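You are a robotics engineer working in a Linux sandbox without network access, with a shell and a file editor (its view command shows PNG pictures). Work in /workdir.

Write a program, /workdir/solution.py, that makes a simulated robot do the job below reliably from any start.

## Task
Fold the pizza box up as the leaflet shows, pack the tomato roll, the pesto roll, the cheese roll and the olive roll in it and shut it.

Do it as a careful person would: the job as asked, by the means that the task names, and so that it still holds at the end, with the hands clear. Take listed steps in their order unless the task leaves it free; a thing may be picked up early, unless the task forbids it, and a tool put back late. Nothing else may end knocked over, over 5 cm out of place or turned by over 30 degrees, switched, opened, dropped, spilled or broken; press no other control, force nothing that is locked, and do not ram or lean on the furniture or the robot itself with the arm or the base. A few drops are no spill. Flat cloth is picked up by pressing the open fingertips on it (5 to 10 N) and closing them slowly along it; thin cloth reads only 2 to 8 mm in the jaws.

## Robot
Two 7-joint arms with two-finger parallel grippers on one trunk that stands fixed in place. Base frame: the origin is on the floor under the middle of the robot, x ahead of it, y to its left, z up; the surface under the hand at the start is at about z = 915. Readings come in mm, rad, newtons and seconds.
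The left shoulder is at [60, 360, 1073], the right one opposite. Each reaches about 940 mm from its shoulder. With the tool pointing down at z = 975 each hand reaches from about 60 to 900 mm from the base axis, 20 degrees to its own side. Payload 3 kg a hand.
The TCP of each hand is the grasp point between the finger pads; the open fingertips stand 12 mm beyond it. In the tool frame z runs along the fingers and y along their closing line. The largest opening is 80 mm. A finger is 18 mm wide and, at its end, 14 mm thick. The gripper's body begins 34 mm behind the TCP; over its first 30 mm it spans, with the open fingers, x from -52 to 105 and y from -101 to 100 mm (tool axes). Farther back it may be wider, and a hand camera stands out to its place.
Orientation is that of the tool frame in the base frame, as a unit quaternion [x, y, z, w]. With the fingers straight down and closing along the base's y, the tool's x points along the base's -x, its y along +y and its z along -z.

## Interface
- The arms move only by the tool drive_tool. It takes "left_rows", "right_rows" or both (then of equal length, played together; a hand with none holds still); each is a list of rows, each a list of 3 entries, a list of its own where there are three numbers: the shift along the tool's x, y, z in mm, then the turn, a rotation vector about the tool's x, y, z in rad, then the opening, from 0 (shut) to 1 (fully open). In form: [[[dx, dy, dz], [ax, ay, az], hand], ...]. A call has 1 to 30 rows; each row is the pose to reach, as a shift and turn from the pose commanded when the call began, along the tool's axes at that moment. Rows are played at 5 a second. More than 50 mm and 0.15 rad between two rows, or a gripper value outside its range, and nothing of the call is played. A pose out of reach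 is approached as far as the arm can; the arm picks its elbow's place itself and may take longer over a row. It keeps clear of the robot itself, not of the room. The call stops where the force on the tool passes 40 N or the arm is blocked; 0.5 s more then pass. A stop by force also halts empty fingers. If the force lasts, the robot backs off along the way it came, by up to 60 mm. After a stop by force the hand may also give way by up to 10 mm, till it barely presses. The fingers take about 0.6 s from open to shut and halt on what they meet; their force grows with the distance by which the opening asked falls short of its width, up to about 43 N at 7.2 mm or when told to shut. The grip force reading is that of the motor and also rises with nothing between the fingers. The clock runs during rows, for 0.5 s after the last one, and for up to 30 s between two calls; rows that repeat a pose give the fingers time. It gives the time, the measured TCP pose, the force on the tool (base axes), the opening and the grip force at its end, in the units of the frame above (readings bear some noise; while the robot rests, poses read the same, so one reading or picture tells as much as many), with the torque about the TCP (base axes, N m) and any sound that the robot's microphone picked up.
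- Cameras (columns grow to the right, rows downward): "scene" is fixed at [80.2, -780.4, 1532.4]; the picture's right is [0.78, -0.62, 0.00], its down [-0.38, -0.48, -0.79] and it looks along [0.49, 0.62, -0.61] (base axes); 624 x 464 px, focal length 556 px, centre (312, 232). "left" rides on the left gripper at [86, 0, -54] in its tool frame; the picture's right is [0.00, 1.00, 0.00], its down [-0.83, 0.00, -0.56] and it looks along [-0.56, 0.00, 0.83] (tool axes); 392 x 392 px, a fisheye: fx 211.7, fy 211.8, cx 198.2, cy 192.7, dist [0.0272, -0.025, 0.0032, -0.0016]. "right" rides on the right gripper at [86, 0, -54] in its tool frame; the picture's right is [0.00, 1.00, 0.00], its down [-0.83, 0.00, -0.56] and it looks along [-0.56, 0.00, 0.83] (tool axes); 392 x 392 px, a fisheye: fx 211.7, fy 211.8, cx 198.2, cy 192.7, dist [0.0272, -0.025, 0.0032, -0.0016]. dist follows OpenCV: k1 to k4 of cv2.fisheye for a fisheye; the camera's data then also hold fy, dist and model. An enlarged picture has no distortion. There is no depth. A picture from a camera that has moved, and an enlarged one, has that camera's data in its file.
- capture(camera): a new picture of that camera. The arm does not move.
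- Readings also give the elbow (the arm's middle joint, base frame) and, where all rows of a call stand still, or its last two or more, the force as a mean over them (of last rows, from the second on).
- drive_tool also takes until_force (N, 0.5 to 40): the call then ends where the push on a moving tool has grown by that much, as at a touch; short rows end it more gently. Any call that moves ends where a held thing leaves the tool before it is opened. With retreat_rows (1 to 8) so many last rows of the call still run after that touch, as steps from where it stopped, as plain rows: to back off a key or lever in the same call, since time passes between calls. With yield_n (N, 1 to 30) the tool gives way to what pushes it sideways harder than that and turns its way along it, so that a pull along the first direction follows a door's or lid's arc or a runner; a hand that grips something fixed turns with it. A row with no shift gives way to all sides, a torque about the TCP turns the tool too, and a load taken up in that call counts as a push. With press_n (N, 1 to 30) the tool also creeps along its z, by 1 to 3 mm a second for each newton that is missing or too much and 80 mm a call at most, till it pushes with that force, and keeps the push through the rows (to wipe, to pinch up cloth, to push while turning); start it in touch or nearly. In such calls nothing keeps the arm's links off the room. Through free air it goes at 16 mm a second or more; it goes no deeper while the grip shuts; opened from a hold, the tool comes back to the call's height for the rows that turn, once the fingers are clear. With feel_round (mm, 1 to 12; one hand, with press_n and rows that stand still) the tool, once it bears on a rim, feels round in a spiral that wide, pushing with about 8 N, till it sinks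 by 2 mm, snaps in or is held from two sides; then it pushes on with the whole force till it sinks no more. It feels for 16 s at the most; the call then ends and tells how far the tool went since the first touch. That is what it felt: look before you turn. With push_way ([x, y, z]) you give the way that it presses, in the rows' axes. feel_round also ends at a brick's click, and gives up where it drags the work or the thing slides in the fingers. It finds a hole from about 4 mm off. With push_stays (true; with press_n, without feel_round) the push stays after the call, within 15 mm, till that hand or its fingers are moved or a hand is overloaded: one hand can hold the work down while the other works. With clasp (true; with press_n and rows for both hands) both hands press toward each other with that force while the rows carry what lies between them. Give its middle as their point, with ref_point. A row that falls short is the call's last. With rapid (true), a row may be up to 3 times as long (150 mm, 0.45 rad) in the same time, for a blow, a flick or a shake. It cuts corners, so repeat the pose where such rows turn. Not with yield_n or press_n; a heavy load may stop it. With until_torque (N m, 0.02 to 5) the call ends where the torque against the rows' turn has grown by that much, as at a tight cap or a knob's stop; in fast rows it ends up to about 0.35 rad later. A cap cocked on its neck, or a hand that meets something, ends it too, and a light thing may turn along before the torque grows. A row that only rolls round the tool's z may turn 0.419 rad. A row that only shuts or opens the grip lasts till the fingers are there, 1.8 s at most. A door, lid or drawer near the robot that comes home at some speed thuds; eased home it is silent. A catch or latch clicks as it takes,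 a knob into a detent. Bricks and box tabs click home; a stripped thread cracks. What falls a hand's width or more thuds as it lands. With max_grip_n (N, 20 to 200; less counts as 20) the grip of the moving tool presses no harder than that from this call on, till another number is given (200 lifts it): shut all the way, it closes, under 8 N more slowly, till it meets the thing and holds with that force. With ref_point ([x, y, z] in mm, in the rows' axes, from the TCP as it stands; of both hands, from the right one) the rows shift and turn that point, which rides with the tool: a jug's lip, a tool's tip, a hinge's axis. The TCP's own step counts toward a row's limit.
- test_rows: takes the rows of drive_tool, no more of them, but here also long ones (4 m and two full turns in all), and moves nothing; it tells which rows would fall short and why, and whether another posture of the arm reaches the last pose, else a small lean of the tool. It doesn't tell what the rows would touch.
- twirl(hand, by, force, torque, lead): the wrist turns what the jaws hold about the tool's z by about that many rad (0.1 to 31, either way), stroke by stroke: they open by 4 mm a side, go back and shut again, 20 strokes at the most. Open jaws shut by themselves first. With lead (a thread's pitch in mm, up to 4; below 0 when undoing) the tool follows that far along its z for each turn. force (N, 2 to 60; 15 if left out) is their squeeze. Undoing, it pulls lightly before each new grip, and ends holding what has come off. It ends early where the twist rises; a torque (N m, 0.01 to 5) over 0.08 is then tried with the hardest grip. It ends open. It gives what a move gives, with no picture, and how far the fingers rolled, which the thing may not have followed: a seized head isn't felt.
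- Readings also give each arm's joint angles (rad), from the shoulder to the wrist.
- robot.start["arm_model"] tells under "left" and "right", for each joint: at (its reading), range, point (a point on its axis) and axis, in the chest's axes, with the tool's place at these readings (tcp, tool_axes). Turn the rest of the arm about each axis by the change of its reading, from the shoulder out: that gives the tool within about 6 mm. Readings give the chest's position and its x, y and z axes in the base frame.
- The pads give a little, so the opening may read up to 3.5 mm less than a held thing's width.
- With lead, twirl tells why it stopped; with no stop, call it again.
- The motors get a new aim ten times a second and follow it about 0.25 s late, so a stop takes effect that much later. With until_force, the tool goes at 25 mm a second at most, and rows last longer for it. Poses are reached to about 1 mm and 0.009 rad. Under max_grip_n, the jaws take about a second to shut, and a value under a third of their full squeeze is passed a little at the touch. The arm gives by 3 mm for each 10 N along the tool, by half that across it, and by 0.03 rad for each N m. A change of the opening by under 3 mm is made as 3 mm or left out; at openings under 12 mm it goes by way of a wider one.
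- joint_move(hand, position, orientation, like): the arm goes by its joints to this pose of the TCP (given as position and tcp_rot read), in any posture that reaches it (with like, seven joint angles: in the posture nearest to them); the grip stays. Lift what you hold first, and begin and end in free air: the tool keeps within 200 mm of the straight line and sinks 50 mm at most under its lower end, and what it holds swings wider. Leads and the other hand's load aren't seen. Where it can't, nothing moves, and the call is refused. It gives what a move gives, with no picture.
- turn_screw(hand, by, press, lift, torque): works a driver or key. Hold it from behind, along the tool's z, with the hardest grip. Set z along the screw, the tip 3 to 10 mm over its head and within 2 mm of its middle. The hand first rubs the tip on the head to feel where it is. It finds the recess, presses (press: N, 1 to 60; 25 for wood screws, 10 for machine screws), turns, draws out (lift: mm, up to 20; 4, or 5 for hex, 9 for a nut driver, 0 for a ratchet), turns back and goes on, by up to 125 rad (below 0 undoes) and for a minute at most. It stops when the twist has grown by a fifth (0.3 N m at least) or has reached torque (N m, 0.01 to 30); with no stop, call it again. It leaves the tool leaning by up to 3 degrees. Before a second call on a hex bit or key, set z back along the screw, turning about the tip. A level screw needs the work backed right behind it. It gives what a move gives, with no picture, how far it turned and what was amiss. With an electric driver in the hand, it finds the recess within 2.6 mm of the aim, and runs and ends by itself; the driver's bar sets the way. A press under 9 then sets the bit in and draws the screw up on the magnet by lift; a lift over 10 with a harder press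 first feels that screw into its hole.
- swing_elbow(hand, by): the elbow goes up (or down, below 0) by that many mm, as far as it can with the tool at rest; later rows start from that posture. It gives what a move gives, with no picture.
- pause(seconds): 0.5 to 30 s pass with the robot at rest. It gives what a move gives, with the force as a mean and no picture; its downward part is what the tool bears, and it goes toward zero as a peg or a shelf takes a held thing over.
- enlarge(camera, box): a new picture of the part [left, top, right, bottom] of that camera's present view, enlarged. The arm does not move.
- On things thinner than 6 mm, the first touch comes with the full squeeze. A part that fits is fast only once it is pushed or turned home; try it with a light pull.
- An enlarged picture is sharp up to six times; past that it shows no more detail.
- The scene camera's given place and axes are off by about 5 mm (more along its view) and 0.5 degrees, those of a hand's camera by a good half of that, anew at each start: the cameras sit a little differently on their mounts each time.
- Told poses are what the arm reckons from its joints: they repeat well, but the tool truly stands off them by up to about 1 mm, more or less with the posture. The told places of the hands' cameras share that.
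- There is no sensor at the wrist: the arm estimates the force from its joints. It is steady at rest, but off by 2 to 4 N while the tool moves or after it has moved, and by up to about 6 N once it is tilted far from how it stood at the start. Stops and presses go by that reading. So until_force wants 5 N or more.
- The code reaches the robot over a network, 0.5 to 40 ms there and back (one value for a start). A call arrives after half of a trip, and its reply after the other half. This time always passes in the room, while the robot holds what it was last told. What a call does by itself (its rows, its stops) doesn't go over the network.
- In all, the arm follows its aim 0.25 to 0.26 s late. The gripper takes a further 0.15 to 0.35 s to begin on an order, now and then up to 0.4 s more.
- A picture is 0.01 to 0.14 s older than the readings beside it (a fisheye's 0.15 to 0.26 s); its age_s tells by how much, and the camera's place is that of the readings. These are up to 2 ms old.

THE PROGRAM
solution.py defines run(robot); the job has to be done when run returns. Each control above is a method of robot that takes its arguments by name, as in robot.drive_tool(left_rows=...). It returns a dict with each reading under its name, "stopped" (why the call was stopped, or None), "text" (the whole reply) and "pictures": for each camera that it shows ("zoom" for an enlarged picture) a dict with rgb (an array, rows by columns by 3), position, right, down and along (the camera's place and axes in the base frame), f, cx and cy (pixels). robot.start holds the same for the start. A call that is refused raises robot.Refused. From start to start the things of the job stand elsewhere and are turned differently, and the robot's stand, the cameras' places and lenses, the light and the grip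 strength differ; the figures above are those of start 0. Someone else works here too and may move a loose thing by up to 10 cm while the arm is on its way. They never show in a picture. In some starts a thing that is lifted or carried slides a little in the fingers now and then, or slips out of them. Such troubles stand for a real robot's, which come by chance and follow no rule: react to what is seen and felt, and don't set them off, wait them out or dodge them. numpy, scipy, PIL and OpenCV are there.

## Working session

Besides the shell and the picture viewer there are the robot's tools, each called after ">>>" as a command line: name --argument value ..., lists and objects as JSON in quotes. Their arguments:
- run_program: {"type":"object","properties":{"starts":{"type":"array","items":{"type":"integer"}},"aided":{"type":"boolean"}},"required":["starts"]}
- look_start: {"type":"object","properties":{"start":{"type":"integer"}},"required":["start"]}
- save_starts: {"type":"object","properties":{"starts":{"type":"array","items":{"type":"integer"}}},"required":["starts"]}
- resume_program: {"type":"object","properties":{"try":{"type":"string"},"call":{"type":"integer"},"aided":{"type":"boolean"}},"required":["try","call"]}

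Start 0 reads:
t: 0.0
left_position: [591.8, 275.2, 1257.2]
left_tcp_rot: [0.0, 1.0, 0.0, 0.001]
left_ft_force: [0.0, 0.0, 0.0]
left_torque: [0.0, 0.0, 0.0]
left_gripper_width: 80.0
left_grip_force: 0.0
left_joint angles: [0.089, -0.059, 0.066, 1.66, 0.003, 1.539, 0.155]
left_elbow: [123.3, 348.9, 1393.1]
right_position: [506.5, -290.2, 1168.7]
right_tcp_rot: [0.0, 1.0, 0.0, 0.0]
right_ft_force: [0.0, 0.0, 0.0]
right_torque: [0.0, 0.0, 0.0]
right_gripper_width: 80.0
right_grip_force: 0.0
right_joint angles: [0.059, -0.344, 0.082, 2.182, 0.028, 1.302, 0.131]
right_elbow: [31.0, -354.9, 1398.0]
chest position: [0.1, 0.0, 1073.1]
chest axes: [[1.0, -0.0002, 0.0], [0.0002, 1.0, 0.0], [0.0, 0.0, 1.0]]
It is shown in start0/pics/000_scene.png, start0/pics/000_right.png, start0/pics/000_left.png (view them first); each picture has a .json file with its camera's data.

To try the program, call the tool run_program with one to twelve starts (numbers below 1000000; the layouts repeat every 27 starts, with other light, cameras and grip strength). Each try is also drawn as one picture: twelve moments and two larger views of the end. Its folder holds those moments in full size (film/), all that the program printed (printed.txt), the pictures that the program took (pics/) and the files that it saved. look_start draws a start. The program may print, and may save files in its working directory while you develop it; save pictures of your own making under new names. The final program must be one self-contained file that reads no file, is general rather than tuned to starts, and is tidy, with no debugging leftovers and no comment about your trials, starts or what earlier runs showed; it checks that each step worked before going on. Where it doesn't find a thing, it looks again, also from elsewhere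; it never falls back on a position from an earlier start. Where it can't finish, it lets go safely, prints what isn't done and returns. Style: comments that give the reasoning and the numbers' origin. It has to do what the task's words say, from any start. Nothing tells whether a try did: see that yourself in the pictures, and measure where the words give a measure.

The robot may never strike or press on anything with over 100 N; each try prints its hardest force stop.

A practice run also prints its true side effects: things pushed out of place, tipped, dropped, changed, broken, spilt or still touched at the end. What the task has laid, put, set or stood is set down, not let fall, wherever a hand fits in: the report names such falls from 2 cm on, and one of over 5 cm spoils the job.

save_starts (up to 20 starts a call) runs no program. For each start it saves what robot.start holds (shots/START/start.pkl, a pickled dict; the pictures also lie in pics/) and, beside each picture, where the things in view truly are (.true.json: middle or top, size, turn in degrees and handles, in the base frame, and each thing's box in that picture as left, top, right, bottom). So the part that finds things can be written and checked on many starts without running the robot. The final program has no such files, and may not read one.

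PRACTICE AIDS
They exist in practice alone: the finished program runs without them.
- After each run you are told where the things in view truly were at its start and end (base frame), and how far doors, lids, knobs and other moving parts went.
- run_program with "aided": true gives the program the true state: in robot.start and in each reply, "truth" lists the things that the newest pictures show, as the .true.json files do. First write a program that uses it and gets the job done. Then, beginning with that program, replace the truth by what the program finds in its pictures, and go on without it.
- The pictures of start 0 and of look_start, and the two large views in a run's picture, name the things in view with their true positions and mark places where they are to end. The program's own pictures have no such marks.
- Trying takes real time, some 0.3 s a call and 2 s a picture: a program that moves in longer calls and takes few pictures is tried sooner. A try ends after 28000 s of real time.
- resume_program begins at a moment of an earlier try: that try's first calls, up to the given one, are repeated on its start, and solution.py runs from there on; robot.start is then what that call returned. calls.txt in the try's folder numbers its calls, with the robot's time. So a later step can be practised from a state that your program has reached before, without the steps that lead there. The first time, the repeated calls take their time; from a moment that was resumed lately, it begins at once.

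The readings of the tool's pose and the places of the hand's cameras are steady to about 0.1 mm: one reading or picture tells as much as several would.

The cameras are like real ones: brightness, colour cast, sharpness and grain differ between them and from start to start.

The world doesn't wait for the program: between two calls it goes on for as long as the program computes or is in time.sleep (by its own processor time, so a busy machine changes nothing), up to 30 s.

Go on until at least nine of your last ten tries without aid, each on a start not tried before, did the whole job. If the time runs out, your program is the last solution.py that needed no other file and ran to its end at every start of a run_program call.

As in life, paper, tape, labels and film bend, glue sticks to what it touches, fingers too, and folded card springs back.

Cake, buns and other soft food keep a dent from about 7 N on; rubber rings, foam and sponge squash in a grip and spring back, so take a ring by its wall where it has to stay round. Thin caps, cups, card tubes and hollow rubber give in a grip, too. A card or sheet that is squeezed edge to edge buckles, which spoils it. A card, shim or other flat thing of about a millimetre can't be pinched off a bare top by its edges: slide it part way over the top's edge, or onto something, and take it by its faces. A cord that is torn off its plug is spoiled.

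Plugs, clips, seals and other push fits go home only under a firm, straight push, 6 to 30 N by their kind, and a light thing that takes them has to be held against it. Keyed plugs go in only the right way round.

```bash
cd /workdir; ls -laR . | head -50; cat start0/pics/*.json; nproc; free -g; python3 -V
```

```text
.:
total 16
drwxr-xr-x  4 agent agent 4096 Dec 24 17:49 .
drwxr-xr-x 22 root  root  4096 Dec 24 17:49 ..
drwxr-xr-x  2 agent agent 4096 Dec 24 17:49 pics
drwxr-xr-x  3 agent agent 4096 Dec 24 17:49 start0

./pics:
total 8
drwxr-xr-x 2 agent agent 4096 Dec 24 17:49 .
drwxr-xr-x 4 agent agent 4096 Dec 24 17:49 ..

./start0:
total 12
drwxr-xr-x 3 agent agent 4096 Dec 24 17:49 .
drwxr-xr-x 4 agent agent 4096 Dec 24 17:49 ..
drwxr-xr-x 2 agent agent 4096 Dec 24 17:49 pics

./start0/pics:
total 936
drwxr-xr-x 2 agent agent   4096 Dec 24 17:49 .
drwxr-xr-x 3 agent agent   4096 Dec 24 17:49 ..
-rw-r--r-- 1 agent agent    269 Jan  1  1970 000_left.json
-rw-r--r-- 1 agent agent 258345 Jan  1  1970 000_left.png
-rw-r--r-- 1 agent agent    268 Jan  1  1970 000_right.json
-rw-r--r-- 1 agent agent 212051 Jan  1  1970 000_right.png
-rw-r--r-- 1 agent agent    195 Jan  1  1970 000_scene.json
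-rw-r--r-- 1 agent agent 462301 Jan  1  1970 000_scene.png
{"position": [505.3, 274.2, 1310.8], "right": [0.0005, 1.0, 0.0012], "down": [0.8269, -0.0011, 0.5624], "along": [0.5624, 0.0007, -0.8269], "f": 211.7, "cx": 198.2, "cy": 192.7, "fy": 211.8, "dist": [0.0272, -0.025, 0.0032, -0.0016], "model": "fisheye", "age_s": 0.206}{"position": [420.8, -291.2, 1223.4], "right": [0.0011, 1.0, 0.0011], "down": [0.828, -0.0016, 0.5608], "along": [0.5608, 0.0003, -0.828], "f": 211.7, "cx": 198.2, "cy": 192.7, "fy": 211.8, "dist": [0.0272, -0.025, 0.0032, -0.0016], "model": "fisheye", "age_s": 0.223}{"position": [80.2, -780.4, 1532.4], "right": [0.7847, -0.6199, 0.0], "down": [-0.3762, -0.4763, -0.7947], "along": [0.4926, 0.6236, -0.6069], "f": 556.0, "cx": 312.0, "cy": 232.0, "age_s": 0.06}2
               total        used        free      shared  buff/cache   available
Mem:               3           0           3           0           0           3
Swap:              0           0           0
Python 3.13.15
```

View /workdir/start0/pics/000_scene.png

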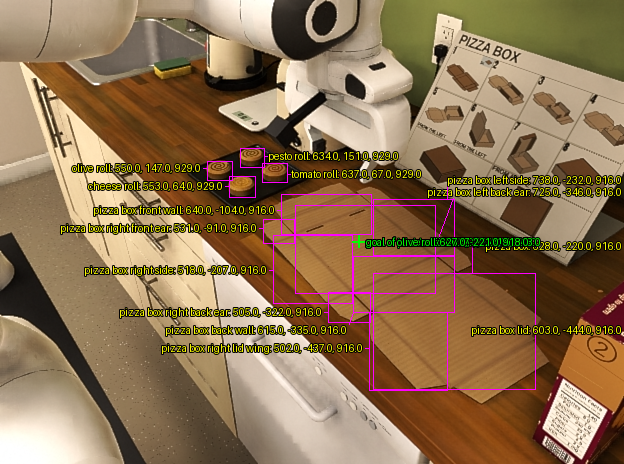

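View /workdir/start0/pics/000_right.png

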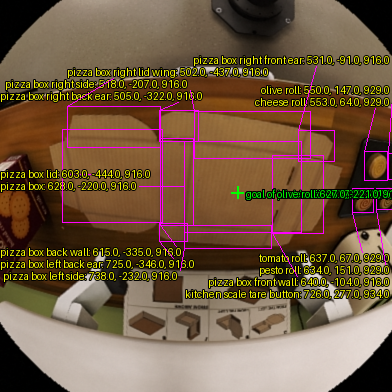

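View /workdir/start0/pics/000_left.png

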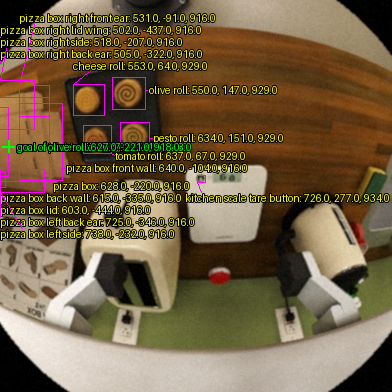

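>>> save_starts --starts '[0,1,2,3,4,5,6,7,8,9,10,11,12,13]'

```text
shots/0: start.pkl, pics/000_scene.true.json, pics/000_right.true.json, pics/000_left.true.json
shots/1: start.pkl, pics/000_scene.true.json, pics/000_right.true.json, pics/000_left.true.json
shots/2: start.pkl, pics/000_scene.true.json, pics/000_right.true.json, pics/000_left.true.json
shots/3: start.pkl, pics/000_scene.true.json, pics/000_right.true.json, pics/000_left.true.json
shots/4: start.pkl, pics/000_scene.true.json, pics/000_right.true.json, pics/000_left.true.json
shots/5: start.pkl, pics/000_scene.true.json, pics/000_right.true.json, pics/000_left.true.json
shots/6: start.pkl, pics/000_scene.true.json, pics/000_right.true.json, pics/000_left.true.json
shots/7: start.pkl, pics/000_scene.true.json, pics/000_right.true.json, pics/000_left.true.json
shots/8: start.pkl, pics/000_scene.true.json, pics/000_right.true.json, pics/000_left.true.json
shots/9: start.pkl, pics/000_scene.true.json, pics/000_right.true.json, pics/000_left.true.json
shots/10: start.pkl, pics/000_scene.true.json, pics/000_right.true.json, pics/000_left.true.json
shots/11: start.pkl, pics/000_scene.true.json, pics/000_right.true.json, pics/000_left.true.json
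shots/12: start.pkl, pics/000_scene.true.json, pics/000_right.true.json, pics/000_left.true.json
shots/13: start.pkl, pics/000_scene.true.json, pics/000_right.true.json, pics/000_left.true.json
```

```bash
cd /workdir; cat > solution.py <<'EOF'
import numpy as np
from PIL import Image
def run(robot):
    print({k:(v if k not in('pictures',) else None) for k,v in robot.start.items()})
    for i,b in enumerate([[400,20,624,270],[420,40,520,140],[480,50,580,150],[524,70,624,170],[400,110,500,210],[460,120,560,220],[524,150,624,250],[250,170,560,400]]):
        r=robot.enlarge(camera='scene',box=b)
        print(r['text'])
        print({k:(v if k!='rgb' else v.shape) for k,v in r['pictures']['zoom'].items()})
    r=robot.enlarge(camera='right',box=[40,80,350,280])
    print({k:(v if k!='rgb' else v.shape) for k,v in r['pictures']['zoom'].items()})
EOF
```

```text
(no output)
```

>>> run_program --starts '[0]' --aided true

```text
start 0: the program ran to its end; ended at 0 s after 9 calls; force stops 0; side effects: none; picture: runs/002_start0/film.png
truly, at the start (base frame, mm): pizza box middle [628.0, -220.0, 916.0], turned 174.0 degrees; tomato roll middle [637.0, 67.0, 929.0], turned -88.0 degrees; pizza box inside top [627.0, -221.0, 918.0], turned 174.0 degrees; pesto roll middle [634.0, 151.0, 929.0], turned -18.0 degrees; cheese roll middle [553.0, 64.0, 929.0], turned 52.0 degrees; olive roll middle [550.0, 147.0, 929.0], turned 122.0 degrees; pizza box right back ear middle [505.0, -322.0, 916.0], turned to 0.0 degrees (shut 90.0, open 0.0); pizza box right side middle [518.0, -207.0, 916.0], turned to 0.0 degrees (shut 90.0, open 0.0); pizza box back wall middle [615.0, -335.0, 916.0], turned to -0.0 degrees (shut 90.0, open 0.0); pizza box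 right lid wing middle [502.0, -437.0, 916.0], turned to 0.0 degrees (shut 90.0, open 0.0); pizza box lid middle [603.0, -444.0, 916.0], turned to 0.0 degrees (shut 90.0, open 0.0); pizza box right front ear middle [531.0, -91.0, 916.0], turned to -0.0 degrees (shut 90.0, open 0.0); pizza box left back ear middle [725.0, -346.0, 916.0], turned to 0.0 degrees (shut 90.0, open 0.0); pizza box front wall middle [640.0, -104.0, 916.0], turned to -0.0 degrees (shut 90.0, open 0.0); pizza box left side middle [738.0, -232.0, 916.0], turned to 0.0 degrees (shut 90.0, open 0.0); kitchen scale tare button middle [726.0, 277.0, 934.0], slid to -0.0 (shut 0.0, open 2.0)
truly, at the end (base frame, mm): pizza box middle [628.0, -220.0, 916.0], turned 174.0 degrees; tomato roll middle [637.0, 67.0, 929.0], turned -88.0 degrees; pizza box inside top [627.0, -221.0, 918.0], turned 174.0 degrees; pesto roll middle [634.0, 151.0, 929.0], turned -18.0 degrees; cheese roll middle [553.0, 64.0, 929.0], turned 52.0 degrees; olive roll middle [550.0, 147.0, 929.0], turned 122.0 degrees; pizza box right back ear middle [505.0, -322.0, 916.0], turned to 0.0 degrees (shut 90.0, open 0.0); pizza box right side middle [518.0, -207.0, 916.0], turned to 0.0 degrees (shut 90.0, open 0.0); pizza box back wall middle [615.0, -335.0, 916.0], turned to -0.0 degrees (shut 90.0, open 0.0); pizza box right lid wing middle [502.0, -437.0, 916.0], turned to 0.0 degrees (shut 90.0, open 0.0); pizza box lid middle [603.0, -444.0, 916.0], turned to 0.0 degrees (shut 90.0, open 0.0); pizza box right front ear middle [531.0, -91.0, 916.0], turned to -0.0 degrees (shut 90.0, open 0.0); pizza box left back ear middle [725.0, -346.0, 916.0], turned to 0.0 degrees (shut 90.0, open 0.0); pizza box front wall middle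 [640.0, -104.0, 916.0], turned to -0.0 degrees (shut 90.0, open 0.0); pizza box left side middle [738.0, -232.0, 916.0], turned to 0.0 degrees (shut 90.0, open 0.0); kitchen scale tare button middle [726.0, 277.0, 934.0], slid to -0.0 (shut 0.0, open 2.0)
truly, parts that move: pizza box right back ear turns from 90 (shut) to 0 (open) degrees: 0 at the start, 0 to 0 on the way, 0 at the end; pizza box right side turns from 90 (shut) to 0 (open) degrees: 0 at the start, 0 to 0 on the way, 0 at the end; pizza box back wall turns from 90 (shut) to 0 (open) degrees: -0 at the start, -0 to -0 on the way, -0 at the end; pizza box right lid wing turns from 90 (shut) to 0 (open) degrees: 0 at the start, 0 to 0 on the way, 0 at the end; pizza box lid turns from 90 (shut) to 0 (open) degrees: 0 at the start, 0 to 0 on the way, 0 at the end; pizza box right front ear turns from 90 (shut) to 0 (open) degrees: -0 at the start, -0 to -0 on the way, -0 at the end; pizza box left back ear turns from 90 (shut) to 0 (open) degrees: 0 at the start, 0 to 0 on the way, 0 at the end; pizza box front wall turns from 90 (shut) to 0 (open) degrees: -0 at the start, -0 to -0 on the way, -0 at the end
'along': array([ 0.4926,  0.6236, -0.6069]), 'f': 1031.9, 'cx': 44.9, 'cy': 393.5, 'age_s': 0.09, 'rgb': (464, 624, 3)}
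4.64 times; it has an f, cx and cy of its own
{'position': array([  80.2, -780.4, 1532.4]), 'right': array([ 0.7847, -0.6199,  0.    ]), 'down': array([-0.3762, -0.4763, -0.7947]), 'along': array([ 0.4926,  0.6236, -0.6069]), 'f': 2579.8, 'cx': -421.1, 'cy': 890.9, 'age_s': 0.053, 'rgb': (464, 624, 3)}
4.64 times; it has an f, cx and cy of its own
{'position': array([  80.2, -780.4, 1532.4]), 'right': array([ 0.7847, -0.6199,  0.    ]), 'down': array([-0.3762, -0.4763, -0.7947]), 'along': array([ 0.4926,  0.6236, -0.6069]), 'f': 2579.8, 'cx': -699.5, 'cy': 844.5, 'age_s': 0.063, 'rgb': (464, 624, 3)}
4.64 times; it has an f, cx and cy of its own
{'position': array([  80.2, -780.4, 1532.4]), 'right': array([ 0.7847, -0.6199,  0.    ]), 'down': array([-0.3762, -0.4763, -0.7947]), 'along': array([ 0.4926,  0.6236, -0.6069]), 'f': 2579.8, 'cx': -823.7, 'cy': 751.7, 'age_s': 0.093, 'rgb': (464, 624, 3)}
4.64 times; it has an f, cx and cy of its own
{'position': array([  80.2, -780.4, 1532.4]), 'right': array([ 0.7847, -0.6199,  0.    ]), 'down': array([-0.3762, -0.4763, -0.7947]), 'along': array([ 0.4926,  0.6236, -0.6069]), 'f': 2579.8, 'cx': -328.3, 'cy': 566.1, 'age_s': 0.046, 'rgb': (464, 624, 3)}
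4.64 times; it has an f, cx and cy of its own
{'position': array([  80.2, -780.4, 1532.4]), 'right': array([ 0.7847, -0.6199,  0.    ]), 'down': array([-0.3762, -0.4763, -0.7947]), 'along': array([ 0.4926,  0.6236, -0.6069]), 'f': 2579.8, 'cx': -606.7, 'cy': 519.7, 'age_s': 0.066, 'rgb': (464, 624, 3)}
4.64 times; it has an f, cx and cy of its own
{'position': array([  80.2, -780.4, 1532.4]), 'right': array([ 0.7847, -0.6199,  0.    ]), 'down': array([-0.3762, -0.4763, -0.7947]), 'along': array([ 0.4926,  0.6236, -0.6069]), 'f': 2579.8, 'cx': -823.7, 'cy': 380.5, 'age_s': 0.076, 'rgb': (464, 624, 3)}
2.01 times; it has an f, cx and cy of its own
{'position': array([  80.2, -780.4, 1532.4]), 'right': array([ 0.7847, -0.6199,  0.    ]), 'down': array([-0.3762, -0.4763, -0.7947]), 'along': array([ 0.4926,  0.6236, -0.6069]), 'f': 1119.2, 'cx': 124.8, 'cy': 125.3, 'age_s': 0.096, 'rgb': (464, 624, 3)}
{'position': array([ 420.8, -291.1, 1223.3]), 'right': array([1.e-03, 1.e+00, 8.e-04]), 'down': array([ 0.8282, -0.0013,  0.5605]), 'along': array([ 0.5605, -0.    , -0.8282]), 'f': 192.6, 'cx': 202.2, 'cy': 215.2, 'age_s': 0.213, 'rgb': (392, 392, 3)}
```

```bash
cd /workdir; ls -R runs | head -60; head -c 6000 runs/002_start0/printed.txt; echo; cat shots/0/pics/000_scene.true.json
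```

```text
runs:
002_start0

runs/002_start0:
calls.txt
film
film.png
pics
printed.txt
solution.py

runs/002_start0/film:
00_0s.png
01_0s.png
02_0s.png
03_0s.png
04_0s.png
05_0s.png
06_0s.png
07_0s.png
08_0s.png
09_0s.png
10_0s.png
11_0s.png

runs/002_start0/pics:
000_left.json
000_left.png
000_right.json
000_right.png
000_scene.json
000_scene.png
001_zoom.json
001_zoom.png
002_zoom.json
002_zoom.png
003_zoom.json
003_zoom.png
004_zoom.json
004_zoom.png
005_zoom.json
005_zoom.png
006_zoom.json
006_zoom.png
007_zoom.json
007_zoom.png
008_zoom.json
008_zoom.png
009_zoom.json
009_zoom.png
{'stopped': None, 'text': 't: 0.0\nleft_position: [591.8, 275.2, 1257.2]\nleft_tcp_rot: [0.0, 1.0, 0.0, 0.001]\nleft_ft_force: [0.0, 0.0, 0.0]\nleft_torque: [0.0, 0.0, 0.0]\nleft_gripper_width: 80.0\nleft_grip_force: 0.0\nleft_joint angles: [0.089, -0.059, 0.066, 1.66, 0.003, 1.539, 0.155]\nleft_elbow: [123.3, 348.9, 1393.1]\nright_position: [506.5, -290.2, 1168.7]\nright_tcp_rot: [0.0, 1.0, 0.0, 0.0]\nright_ft_force: [0.0, 0.0, 0.0]\nright_torque: [0.0, 0.0, 0.0]\nright_gripper_width: 80.0\nright_grip_force: 0.0\nright_joint angles: [0.059, -0.344, 0.082, 2.182, 0.028, 1.302, 0.131]\nright_elbow: [31.0, -354.9, 1398.0]\nchest position: [0.1, 0.0, 1073.1]\nchest axes: [[1.0, -0.0002, 0.0], [0.0002, 1.0, 0.0], [0.0, 0.0, 1.0]]', 't': 0.0, 'left_position': [591.8, 275.2, 1257.2], 'left_tcp_rot': [0.0, 1.0, 0.0, 0.001], 'left_ft_force': [0.0, 0.0, 0.0], 'left_torque': [0.0, 0.0, 0.0], 'left_gripper_width': 80.0, 'left_grip_force': 0.0, 'left_joint angles': [0.089, -0.059, 0.066, 1.66, 0.003, 1.539, 0.155], 'left_elbow': [123.3, 348.9, 1393.1], 'right_position': [506.5, -290.2, 1168.7], 'right_tcp_rot': [0.0, 1.0, 0.0, 0.0], 'right_ft_force': [0.0, 0.0, 0.0], 'right_torque': [0.0, 0.0, 0.0],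 'right_gripper_width': 80.0, 'right_grip_force': 0.0, 'right_joint angles': [0.059, -0.344, 0.082, 2.182, 0.028, 1.302, 0.131], 'right_elbow': [31.0, -354.9, 1398.0], 'chest position': [0.1, 0.0, 1073.1], 'chest axes': [[1.0, -0.0002, 0.0], [0.0002, 1.0, 0.0], [0.0, 0.0, 1.0]], 'truth': [{'name': 'pizza box', 'centre': [628.0, -220.0, 916.0], 'size': [173.0, 183.0, 3.0], 'yaw': 174.0, 'tilt': 0, 'foot_top_z': [915.0, 918.0]}, {'name': 'tomato roll', 'centre': [637.0, 67.0, 929.0], 'size': [52.0, 52.0, 20.0], 'yaw': -88.0, 'tilt': 0, 'foot_top_z': [919.0, 939.0]}, {'name': 'pizza box inside', 'top': [627.0, -221.0, 918.0], 'size': [146.0, 146.0], 'yaw': 174.0}, {'name': 'pesto roll', 'centre': [634.0, 151.0, 929.0], 'size': [52.0, 52.0, 20.0], 'yaw': -18.0, 'tilt': 0, 'foot_top_z': [919.0, 939.0]}, {'name': 'cheese roll', 'centre': [553.0, 64.0, 929.0], 'size': [52.0, 52.0, 20.0], 'yaw': 52.0, 'tilt': 0, 'foot_top_z': [919.0, 939.0]}, {'name': 'olive roll', 'centre': [550.0, 147.0, 929.0], 'size': [52.0, 52.0, 20.0], 'yaw': 122.0, 'tilt': 0, 'foot_top_z': [919.0, 939.0]}, {'name': 'pizza box right back ear', 'centre': [505.0, -322.0, 916.0], 'handles': [[507.0, -343.0, 916.0]], 'moves': 'turns', 'axis': [-0.99, 0.11, 0.0], 'pivot': [507.0, -295.0, 916.0], 'now': 0.0, 'shut_open': [90.0, 0.0]}, {'name': 'pizza box right side', 'centre': [518.0, -207.0, 916.0], 'moves': 'turns', 'axis': [0.11, 0.99, 0.0], 'pivot': [542.0, -210.0, 916.0], 'now': 0.0, 'shut_open': [90.0, 0.0]}, {'name': 'pizza box back wall', 'centre': [615.0, -335.0, 916.0], 'moves': 'turns', 'axis': [-0.99, 0.11, 0.0], 'pivot': [617.0, -311.0, 916.0], 'now': -0.0, 'shut_open': [90.0, 0.0]}, {'name': 'pizza box right lid wing', 'centre': [502.0, -437.0, 916.0], 'handles': [[488.0, -446.0, 916.0]], 'moves':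 'turns', 'axis': [0.11, 0.99, 0.0], 'pivot': [521.0, -435.0, 916.0], 'now': 0.0, 'shut_open': [90.0, 0.0]}, {'name': 'pizza box lid', 'centre': [603.0, -444.0, 916.0], 'moves': 'turns', 'axis': [-0.99, 0.11, 0.0], 'pivot': [612.0, -358.0, 916.0], 'now': 0.0, 'shut_open': [90.0, 0.0]}, {'name': 'pizza box right front ear', 'centre': [531.0, -91.0, 916.0], 'handles': [[537.0, -68.0, 916.0]], 'moves': 'turns', 'axis': [0.99, -0.11, 0.0], 'pivot': [527.0, -120.0, 916.0], 'now': -0.0, 'shut_open': [90.0, 0.0]}, {'name': 'pizza box left back ear', 'centre': [725.0, -346.0, 916.0], 'handles': [[713.0, -365.0, 916.0]], 'moves': 'turns', 'axis': [-0.99, 0.11, 0.0], 'pivot': [728.0, -319.0, 916.0], 'now': 0.0, 'shut_open': [90.0, 0.0]}, {'name': 'pizza box front wall', 'centre': [640.0, -104.0, 916.0], 'moves': 'turns', 'axis': [0.99, -0.11, 0.0], 'pivot': [638.0, -128.0, 916.0], 'now': -0.0, 'shut_open': [90.0, 0.0]}, {'name': 'pizza box left side', 'centre': [738.0, -232.0, 916.0], 'moves': 'turns', 'axis': [-0.11, -0.99, 0.0], 'pivot': [714.0, -229.0, 916.0], 'now': 0.0, 'shut_open': [90.0, 0.0]}, {'name': 'kitchen scale tare button', 'centre': [726.0, 277.0, 934.0], 'handles': [[726.0, 277.0, 936.0]], 'moves': 'slides', 'axis': [0.0, 0.0, -1.0], 'now': -0.0, 'shut_open': [0.0, 2.0]}], 'pictures': None, 'arm_model': {'left': {'at': [0.08849, -0.05864, 0.06632, 1.65981, 0.00367, 1.53903, 0.15568], 'range': [[-2.86234, 2.86234], [-1.72788, 1.72788], [-2.86234, 2.86234], [0.10472, 3.03687], [-2.86234, 2.86234], [-0.57596, 3.12414], [-3.64774, 2.07694]], 'point': [[60.0, 360.0, 0.0], [60.0, 360.0, 0.0], [41.6, 361.6, 315.5], [122.9, 348.9, 320.3], [504.6, 289.1, 391.0], [504.6, 289.1, 391.0], [591.7, 275.5, 284.2]], 'axis': [[0.0, 0.0, -1.0], [0.0885, 0.9961, 0.0], [0.0583, -0.0052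, -0.9983], [0.1542, 0.988, 0.0039], [-0.9876, 0.1541, 0.0305], [0.1541, 0.9881, 0.0002], [-0.0013, 0.0, 1.0]], 'slides': [False, False, False, False, False, False, False], 'tcp': [591.8, 275.5, 184.2], 'tool_axes': [[-1.0, -0.001, -0.0013], [-0.001, 1.0, 0.0], [0.0013, 0.0, -1.0]]}, 'right': {'at': [0.05986, -0.34296, 0.0829, 2.18201, 0.0288, 1.30219, 0.1302], 'range': [[-2.86234, 2.86234], [-1.72788, 1.72788], [-2.86234, 2.86234], [0.10472, 3.03687], [-2.86234, 2.86234], [-0.57596, 3.12414], [-3.64774, 2.07694]], 'point': [[60.0, -360.0, 0.0], [60.0, -360.0, 0.0], [-46.1, -366.4, 297.6], [30.8, -354.9, 325.2], [419.3, -301.6, 302.6], [419.3, -301.6, 302.6], [506.5, -290.2, 195.6]], 'axis': [[0.0, 0.0, 1.0], [-0.0599, 0.9982, 0.0], [-0.3357, -0.0201, 0.9417], [-0.1374, 0.9901, -0.0278], [0.9558, 0.1252, -0.2659], [-0.1299, 0.9915, -0.0001], [-0.0005, -0.0002, -1.0]], 'slides': [False, False, False, False, False, False, False], 'tcp': [506.4, -290.2, 95.6], 'tool_axes': [[-1.0, -0.0001, 0.0005], [-0.0001, 1.0, -0.0002], [-0.0005, -0.0002, -1.0]]}}}
1.86 times; it has an f, cx and cy of its own
{'position': array([  80.2, -780.4, 1532.4]), 'right': array([ 0.7847, -0.6199,  
{"time_s": 0.0, "things": [{"name": "pizza box", "centre": [628.0, -220.0, 916.0], "size": [173.0, 183.0, 3.0], "yaw": 174.0, "tilt": 0, "foot_top_z": [915.0, 918.0], "box": [295, 205, 435, 293]}, {"name": "tomato roll", "centre": [637.0, 67.0, 929.0], "size": [52.0, 52.0, 20.0], "yaw": -88.0, "tilt": 0, "foot_top_z": [919.0, 939.0], "box": [262, 163, 287, 182]}, {"name": "pizza box inside", "top": [627.0, -221.0, 918.0], "size": [146.0, 146.0], "yaw": 174.0}, {"name": "pesto roll", "centre": [634.0, 151.0, 929.0], "size": [52.0, 52.0, 20.0], "yaw": -18.0, "tilt": 0, "foot_top_z": [919.0, 939.0], "box":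 [240, 148, 264, 167]}, {"name": "cheese roll", "centre": [553.0, 64.0, 929.0], "size": [52.0, 52.0, 20.0], "yaw": 52.0, "tilt": 0, "foot_top_z": [919.0, 939.0], "box": [229, 176, 255, 197]}, {"name": "olive roll", "centre": [550.0, 147.0, 929.0], "size": [52.0, 52.0, 20.0], "yaw": 122.0, "tilt": 0, "foot_top_z": [919.0, 939.0], "box": [207, 161, 232, 180]}, {"name": "pizza box right back ear", "centre": [505.0, -322.0, 916.0], "handles": [[507.0, -343.0, 916.0]], "moves": "turns", "axis": [-0.99, 0.11, 0.0], "pivot": [507.0, -295.0, 916.0], "now": 0.0, "shut_open": [90.0, 0.0], "box": [328, 292, 370, 322]}, {"name": "pizza box right side", "centre": [518.0, -207.0, 916.0], "moves": "turns", "axis": [0.11, 0.99, 0.0], "pivot": [542.0, -210.0, 916.0], "now": 0.0, "shut_open": [90.0, 0.0], "box": [273, 235, 352, 303]}, {"name": "pizza box back wall", "centre": [615.0, -335.0, 916.0], "moves": "turns", "axis": [-0.99, 0.11, 0.0], "pivot": [617.0, -311.0, 916.0], "now": -0.0, "shut_open": [90.0, 0.0], "box": [353, 256, 454, 312]}, {"name": "pizza box right lid wing", "centre": [502.0, -437.0, 916.0], "handles": [[488.0, -446.0, 916.0]], "moves": "turns", "axis": [0.11, 0.99, 0.0], "pivot": [521.0, -435.0, 916.0], "now": 0.0, "shut_open": [90.0, 0.0], "box": [369, 312, 447, 390]}, {"name": "pizza box lid", "centre": [603.0, -444.0, 916.0], "moves": "turns", "axis": [-0.99, 0.11, 0.0], "pivot": [612.0, -358.0, 916.0], "now": 0.0, "shut_open": [90.0, 0.0], "box": [373, 273, 535, 389]}, {"name": "pizza box right front ear", "centre": [531.0, -91.0, 916.0], "handles": [[537.0, -68.0, 916.0]], "moves": "turns", "axis": [0.99, -0.11, 0.0], "pivot": [527.0, -120.0, 916.0], "now": -0.0, "shut_open": [90.0, 0.0], "box": [263, 219, 294, 243]}, {"name": "pizza box left back ear", "centre":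 [725.0, -346.0, 916.0], "handles": [[713.0, -365.0, 916.0]], "moves": "turns", "axis": [-0.99, 0.11, 0.0], "pivot": [728.0, -319.0, 916.0], "now": 0.0, "shut_open": [90.0, 0.0], "box": [435, 246, 472, 273]}, {"name": "pizza box front wall", "centre": [640.0, -104.0, 916.0], "moves": "turns", "axis": [0.99, -0.11, 0.0], "pivot": [638.0, -128.0, 916.0], "now": -0.0, "shut_open": [90.0, 0.0], "box": [281, 194, 371, 234]}, {"name": "pizza box left side", "centre": [738.0, -232.0, 916.0], "moves": "turns", "axis": [-0.11, -0.99, 0.0], "pivot": [714.0, -229.0, 916.0], "now": 0.0, "shut_open": [90.0, 0.0], "box": [373, 199, 454, 255]}, {"name": "kitchen scale tare button", "centre": [726.0, 277.0, 934.0], "handles": [[726.0, 277.0, 936.0]], "moves": "slides", "axis": [0.0, 0.0, -1.0], "now": -0.0, "shut_open": [0.0, 2.0]}]}
```

View /workdir/runs/002_start0/pics/001_zoom.png

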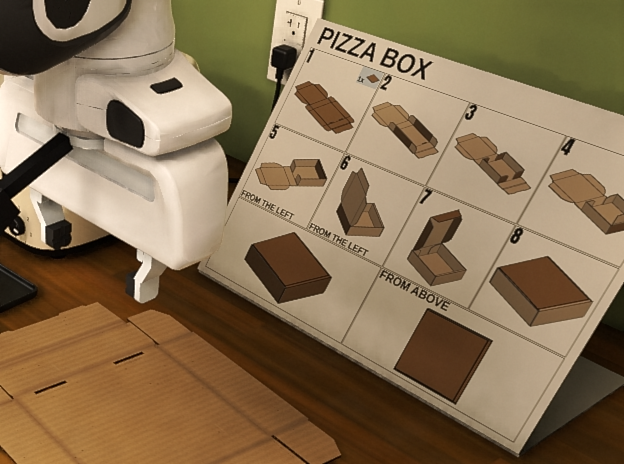

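View /workdir/runs/002_start0/pics/008_zoom.png

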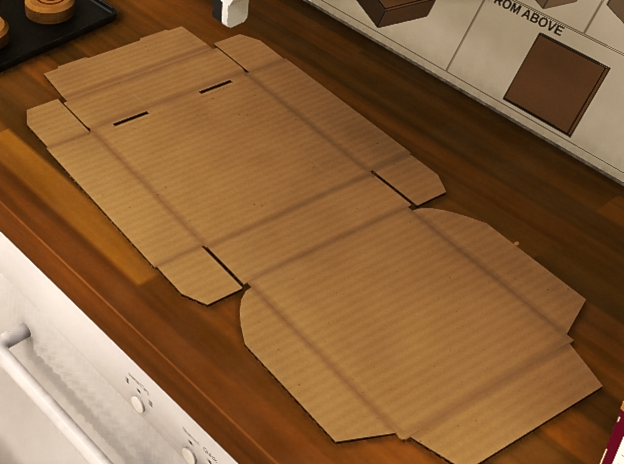

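View /workdir/runs/002_start0/pics/009_zoom.png

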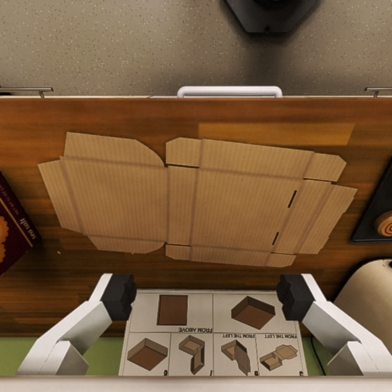

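View /workdir/runs/002_start0/film.png

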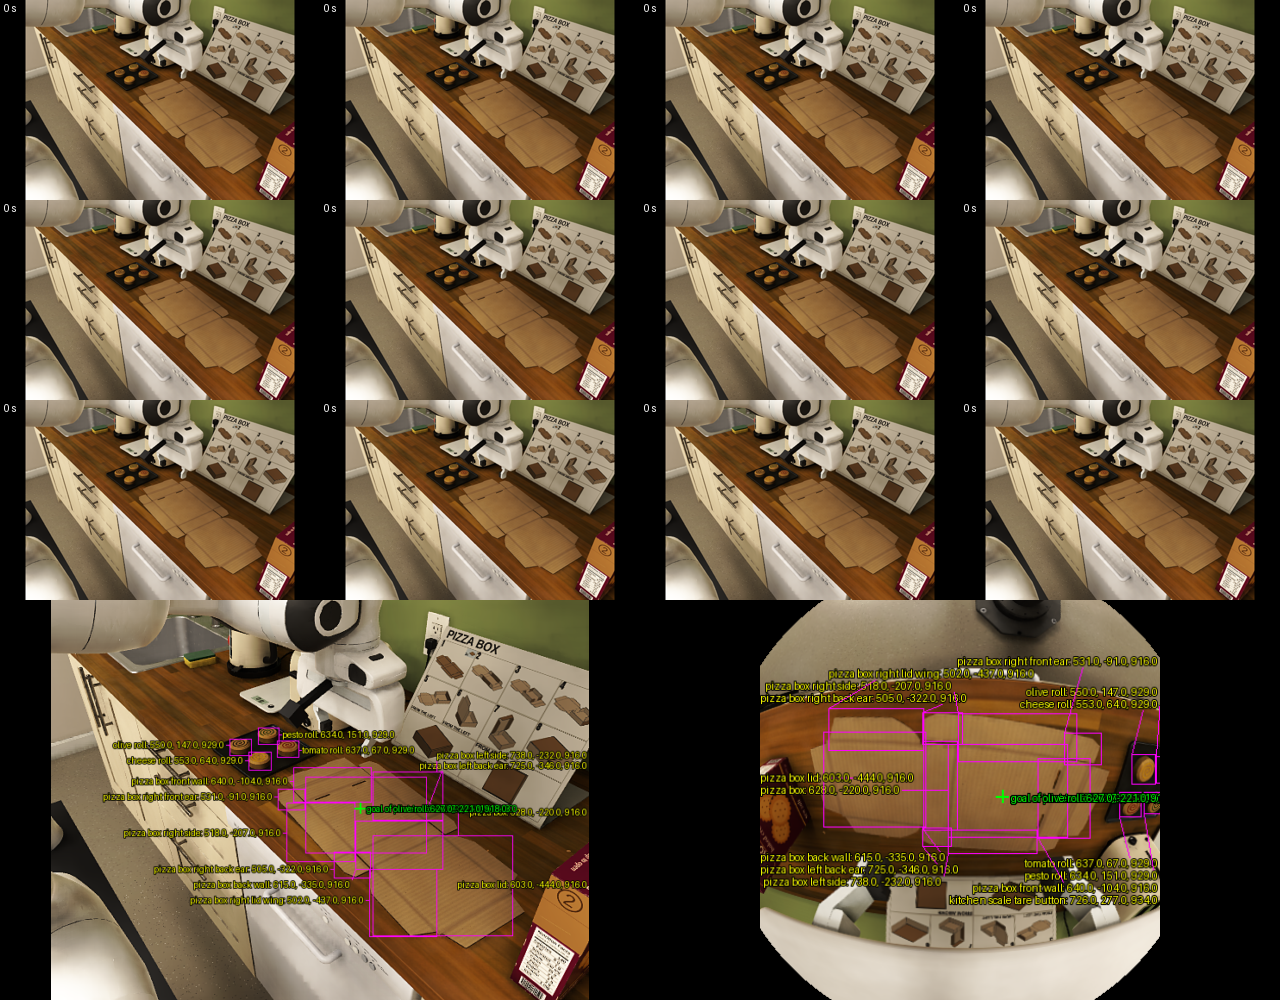

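```bash
cd /workdir; python3 -c "
from PIL import Image
ims=[Image.open(f'runs/002_start0/pics/00{i}_zoom.png') for i in (2,3,4,5,6,7)]
W=Image.new('RGB',(624*3,464*2))
for k,i in enumerate(ims): W.paste(i,((k%3)*624,(k//3)*464))
W.save('pics/leaf.png')
ims=[Image.open(f'shots/{i}/pics/000_scene.png') for i in range(12)]
W=Image.new('RGB',(624*3,464*4))
for k,i in enumerate(ims): W.paste(i,((k%3)*624,(k//3)*464))
W.save('pics/starts.png')
"; ls shots/1/pics
```

```text
000_left.json
000_left.png
000_left.true.json
000_right.json
000_right.png
000_right.true.json
000_scene.json
000_scene.png
000_scene.true.json
```

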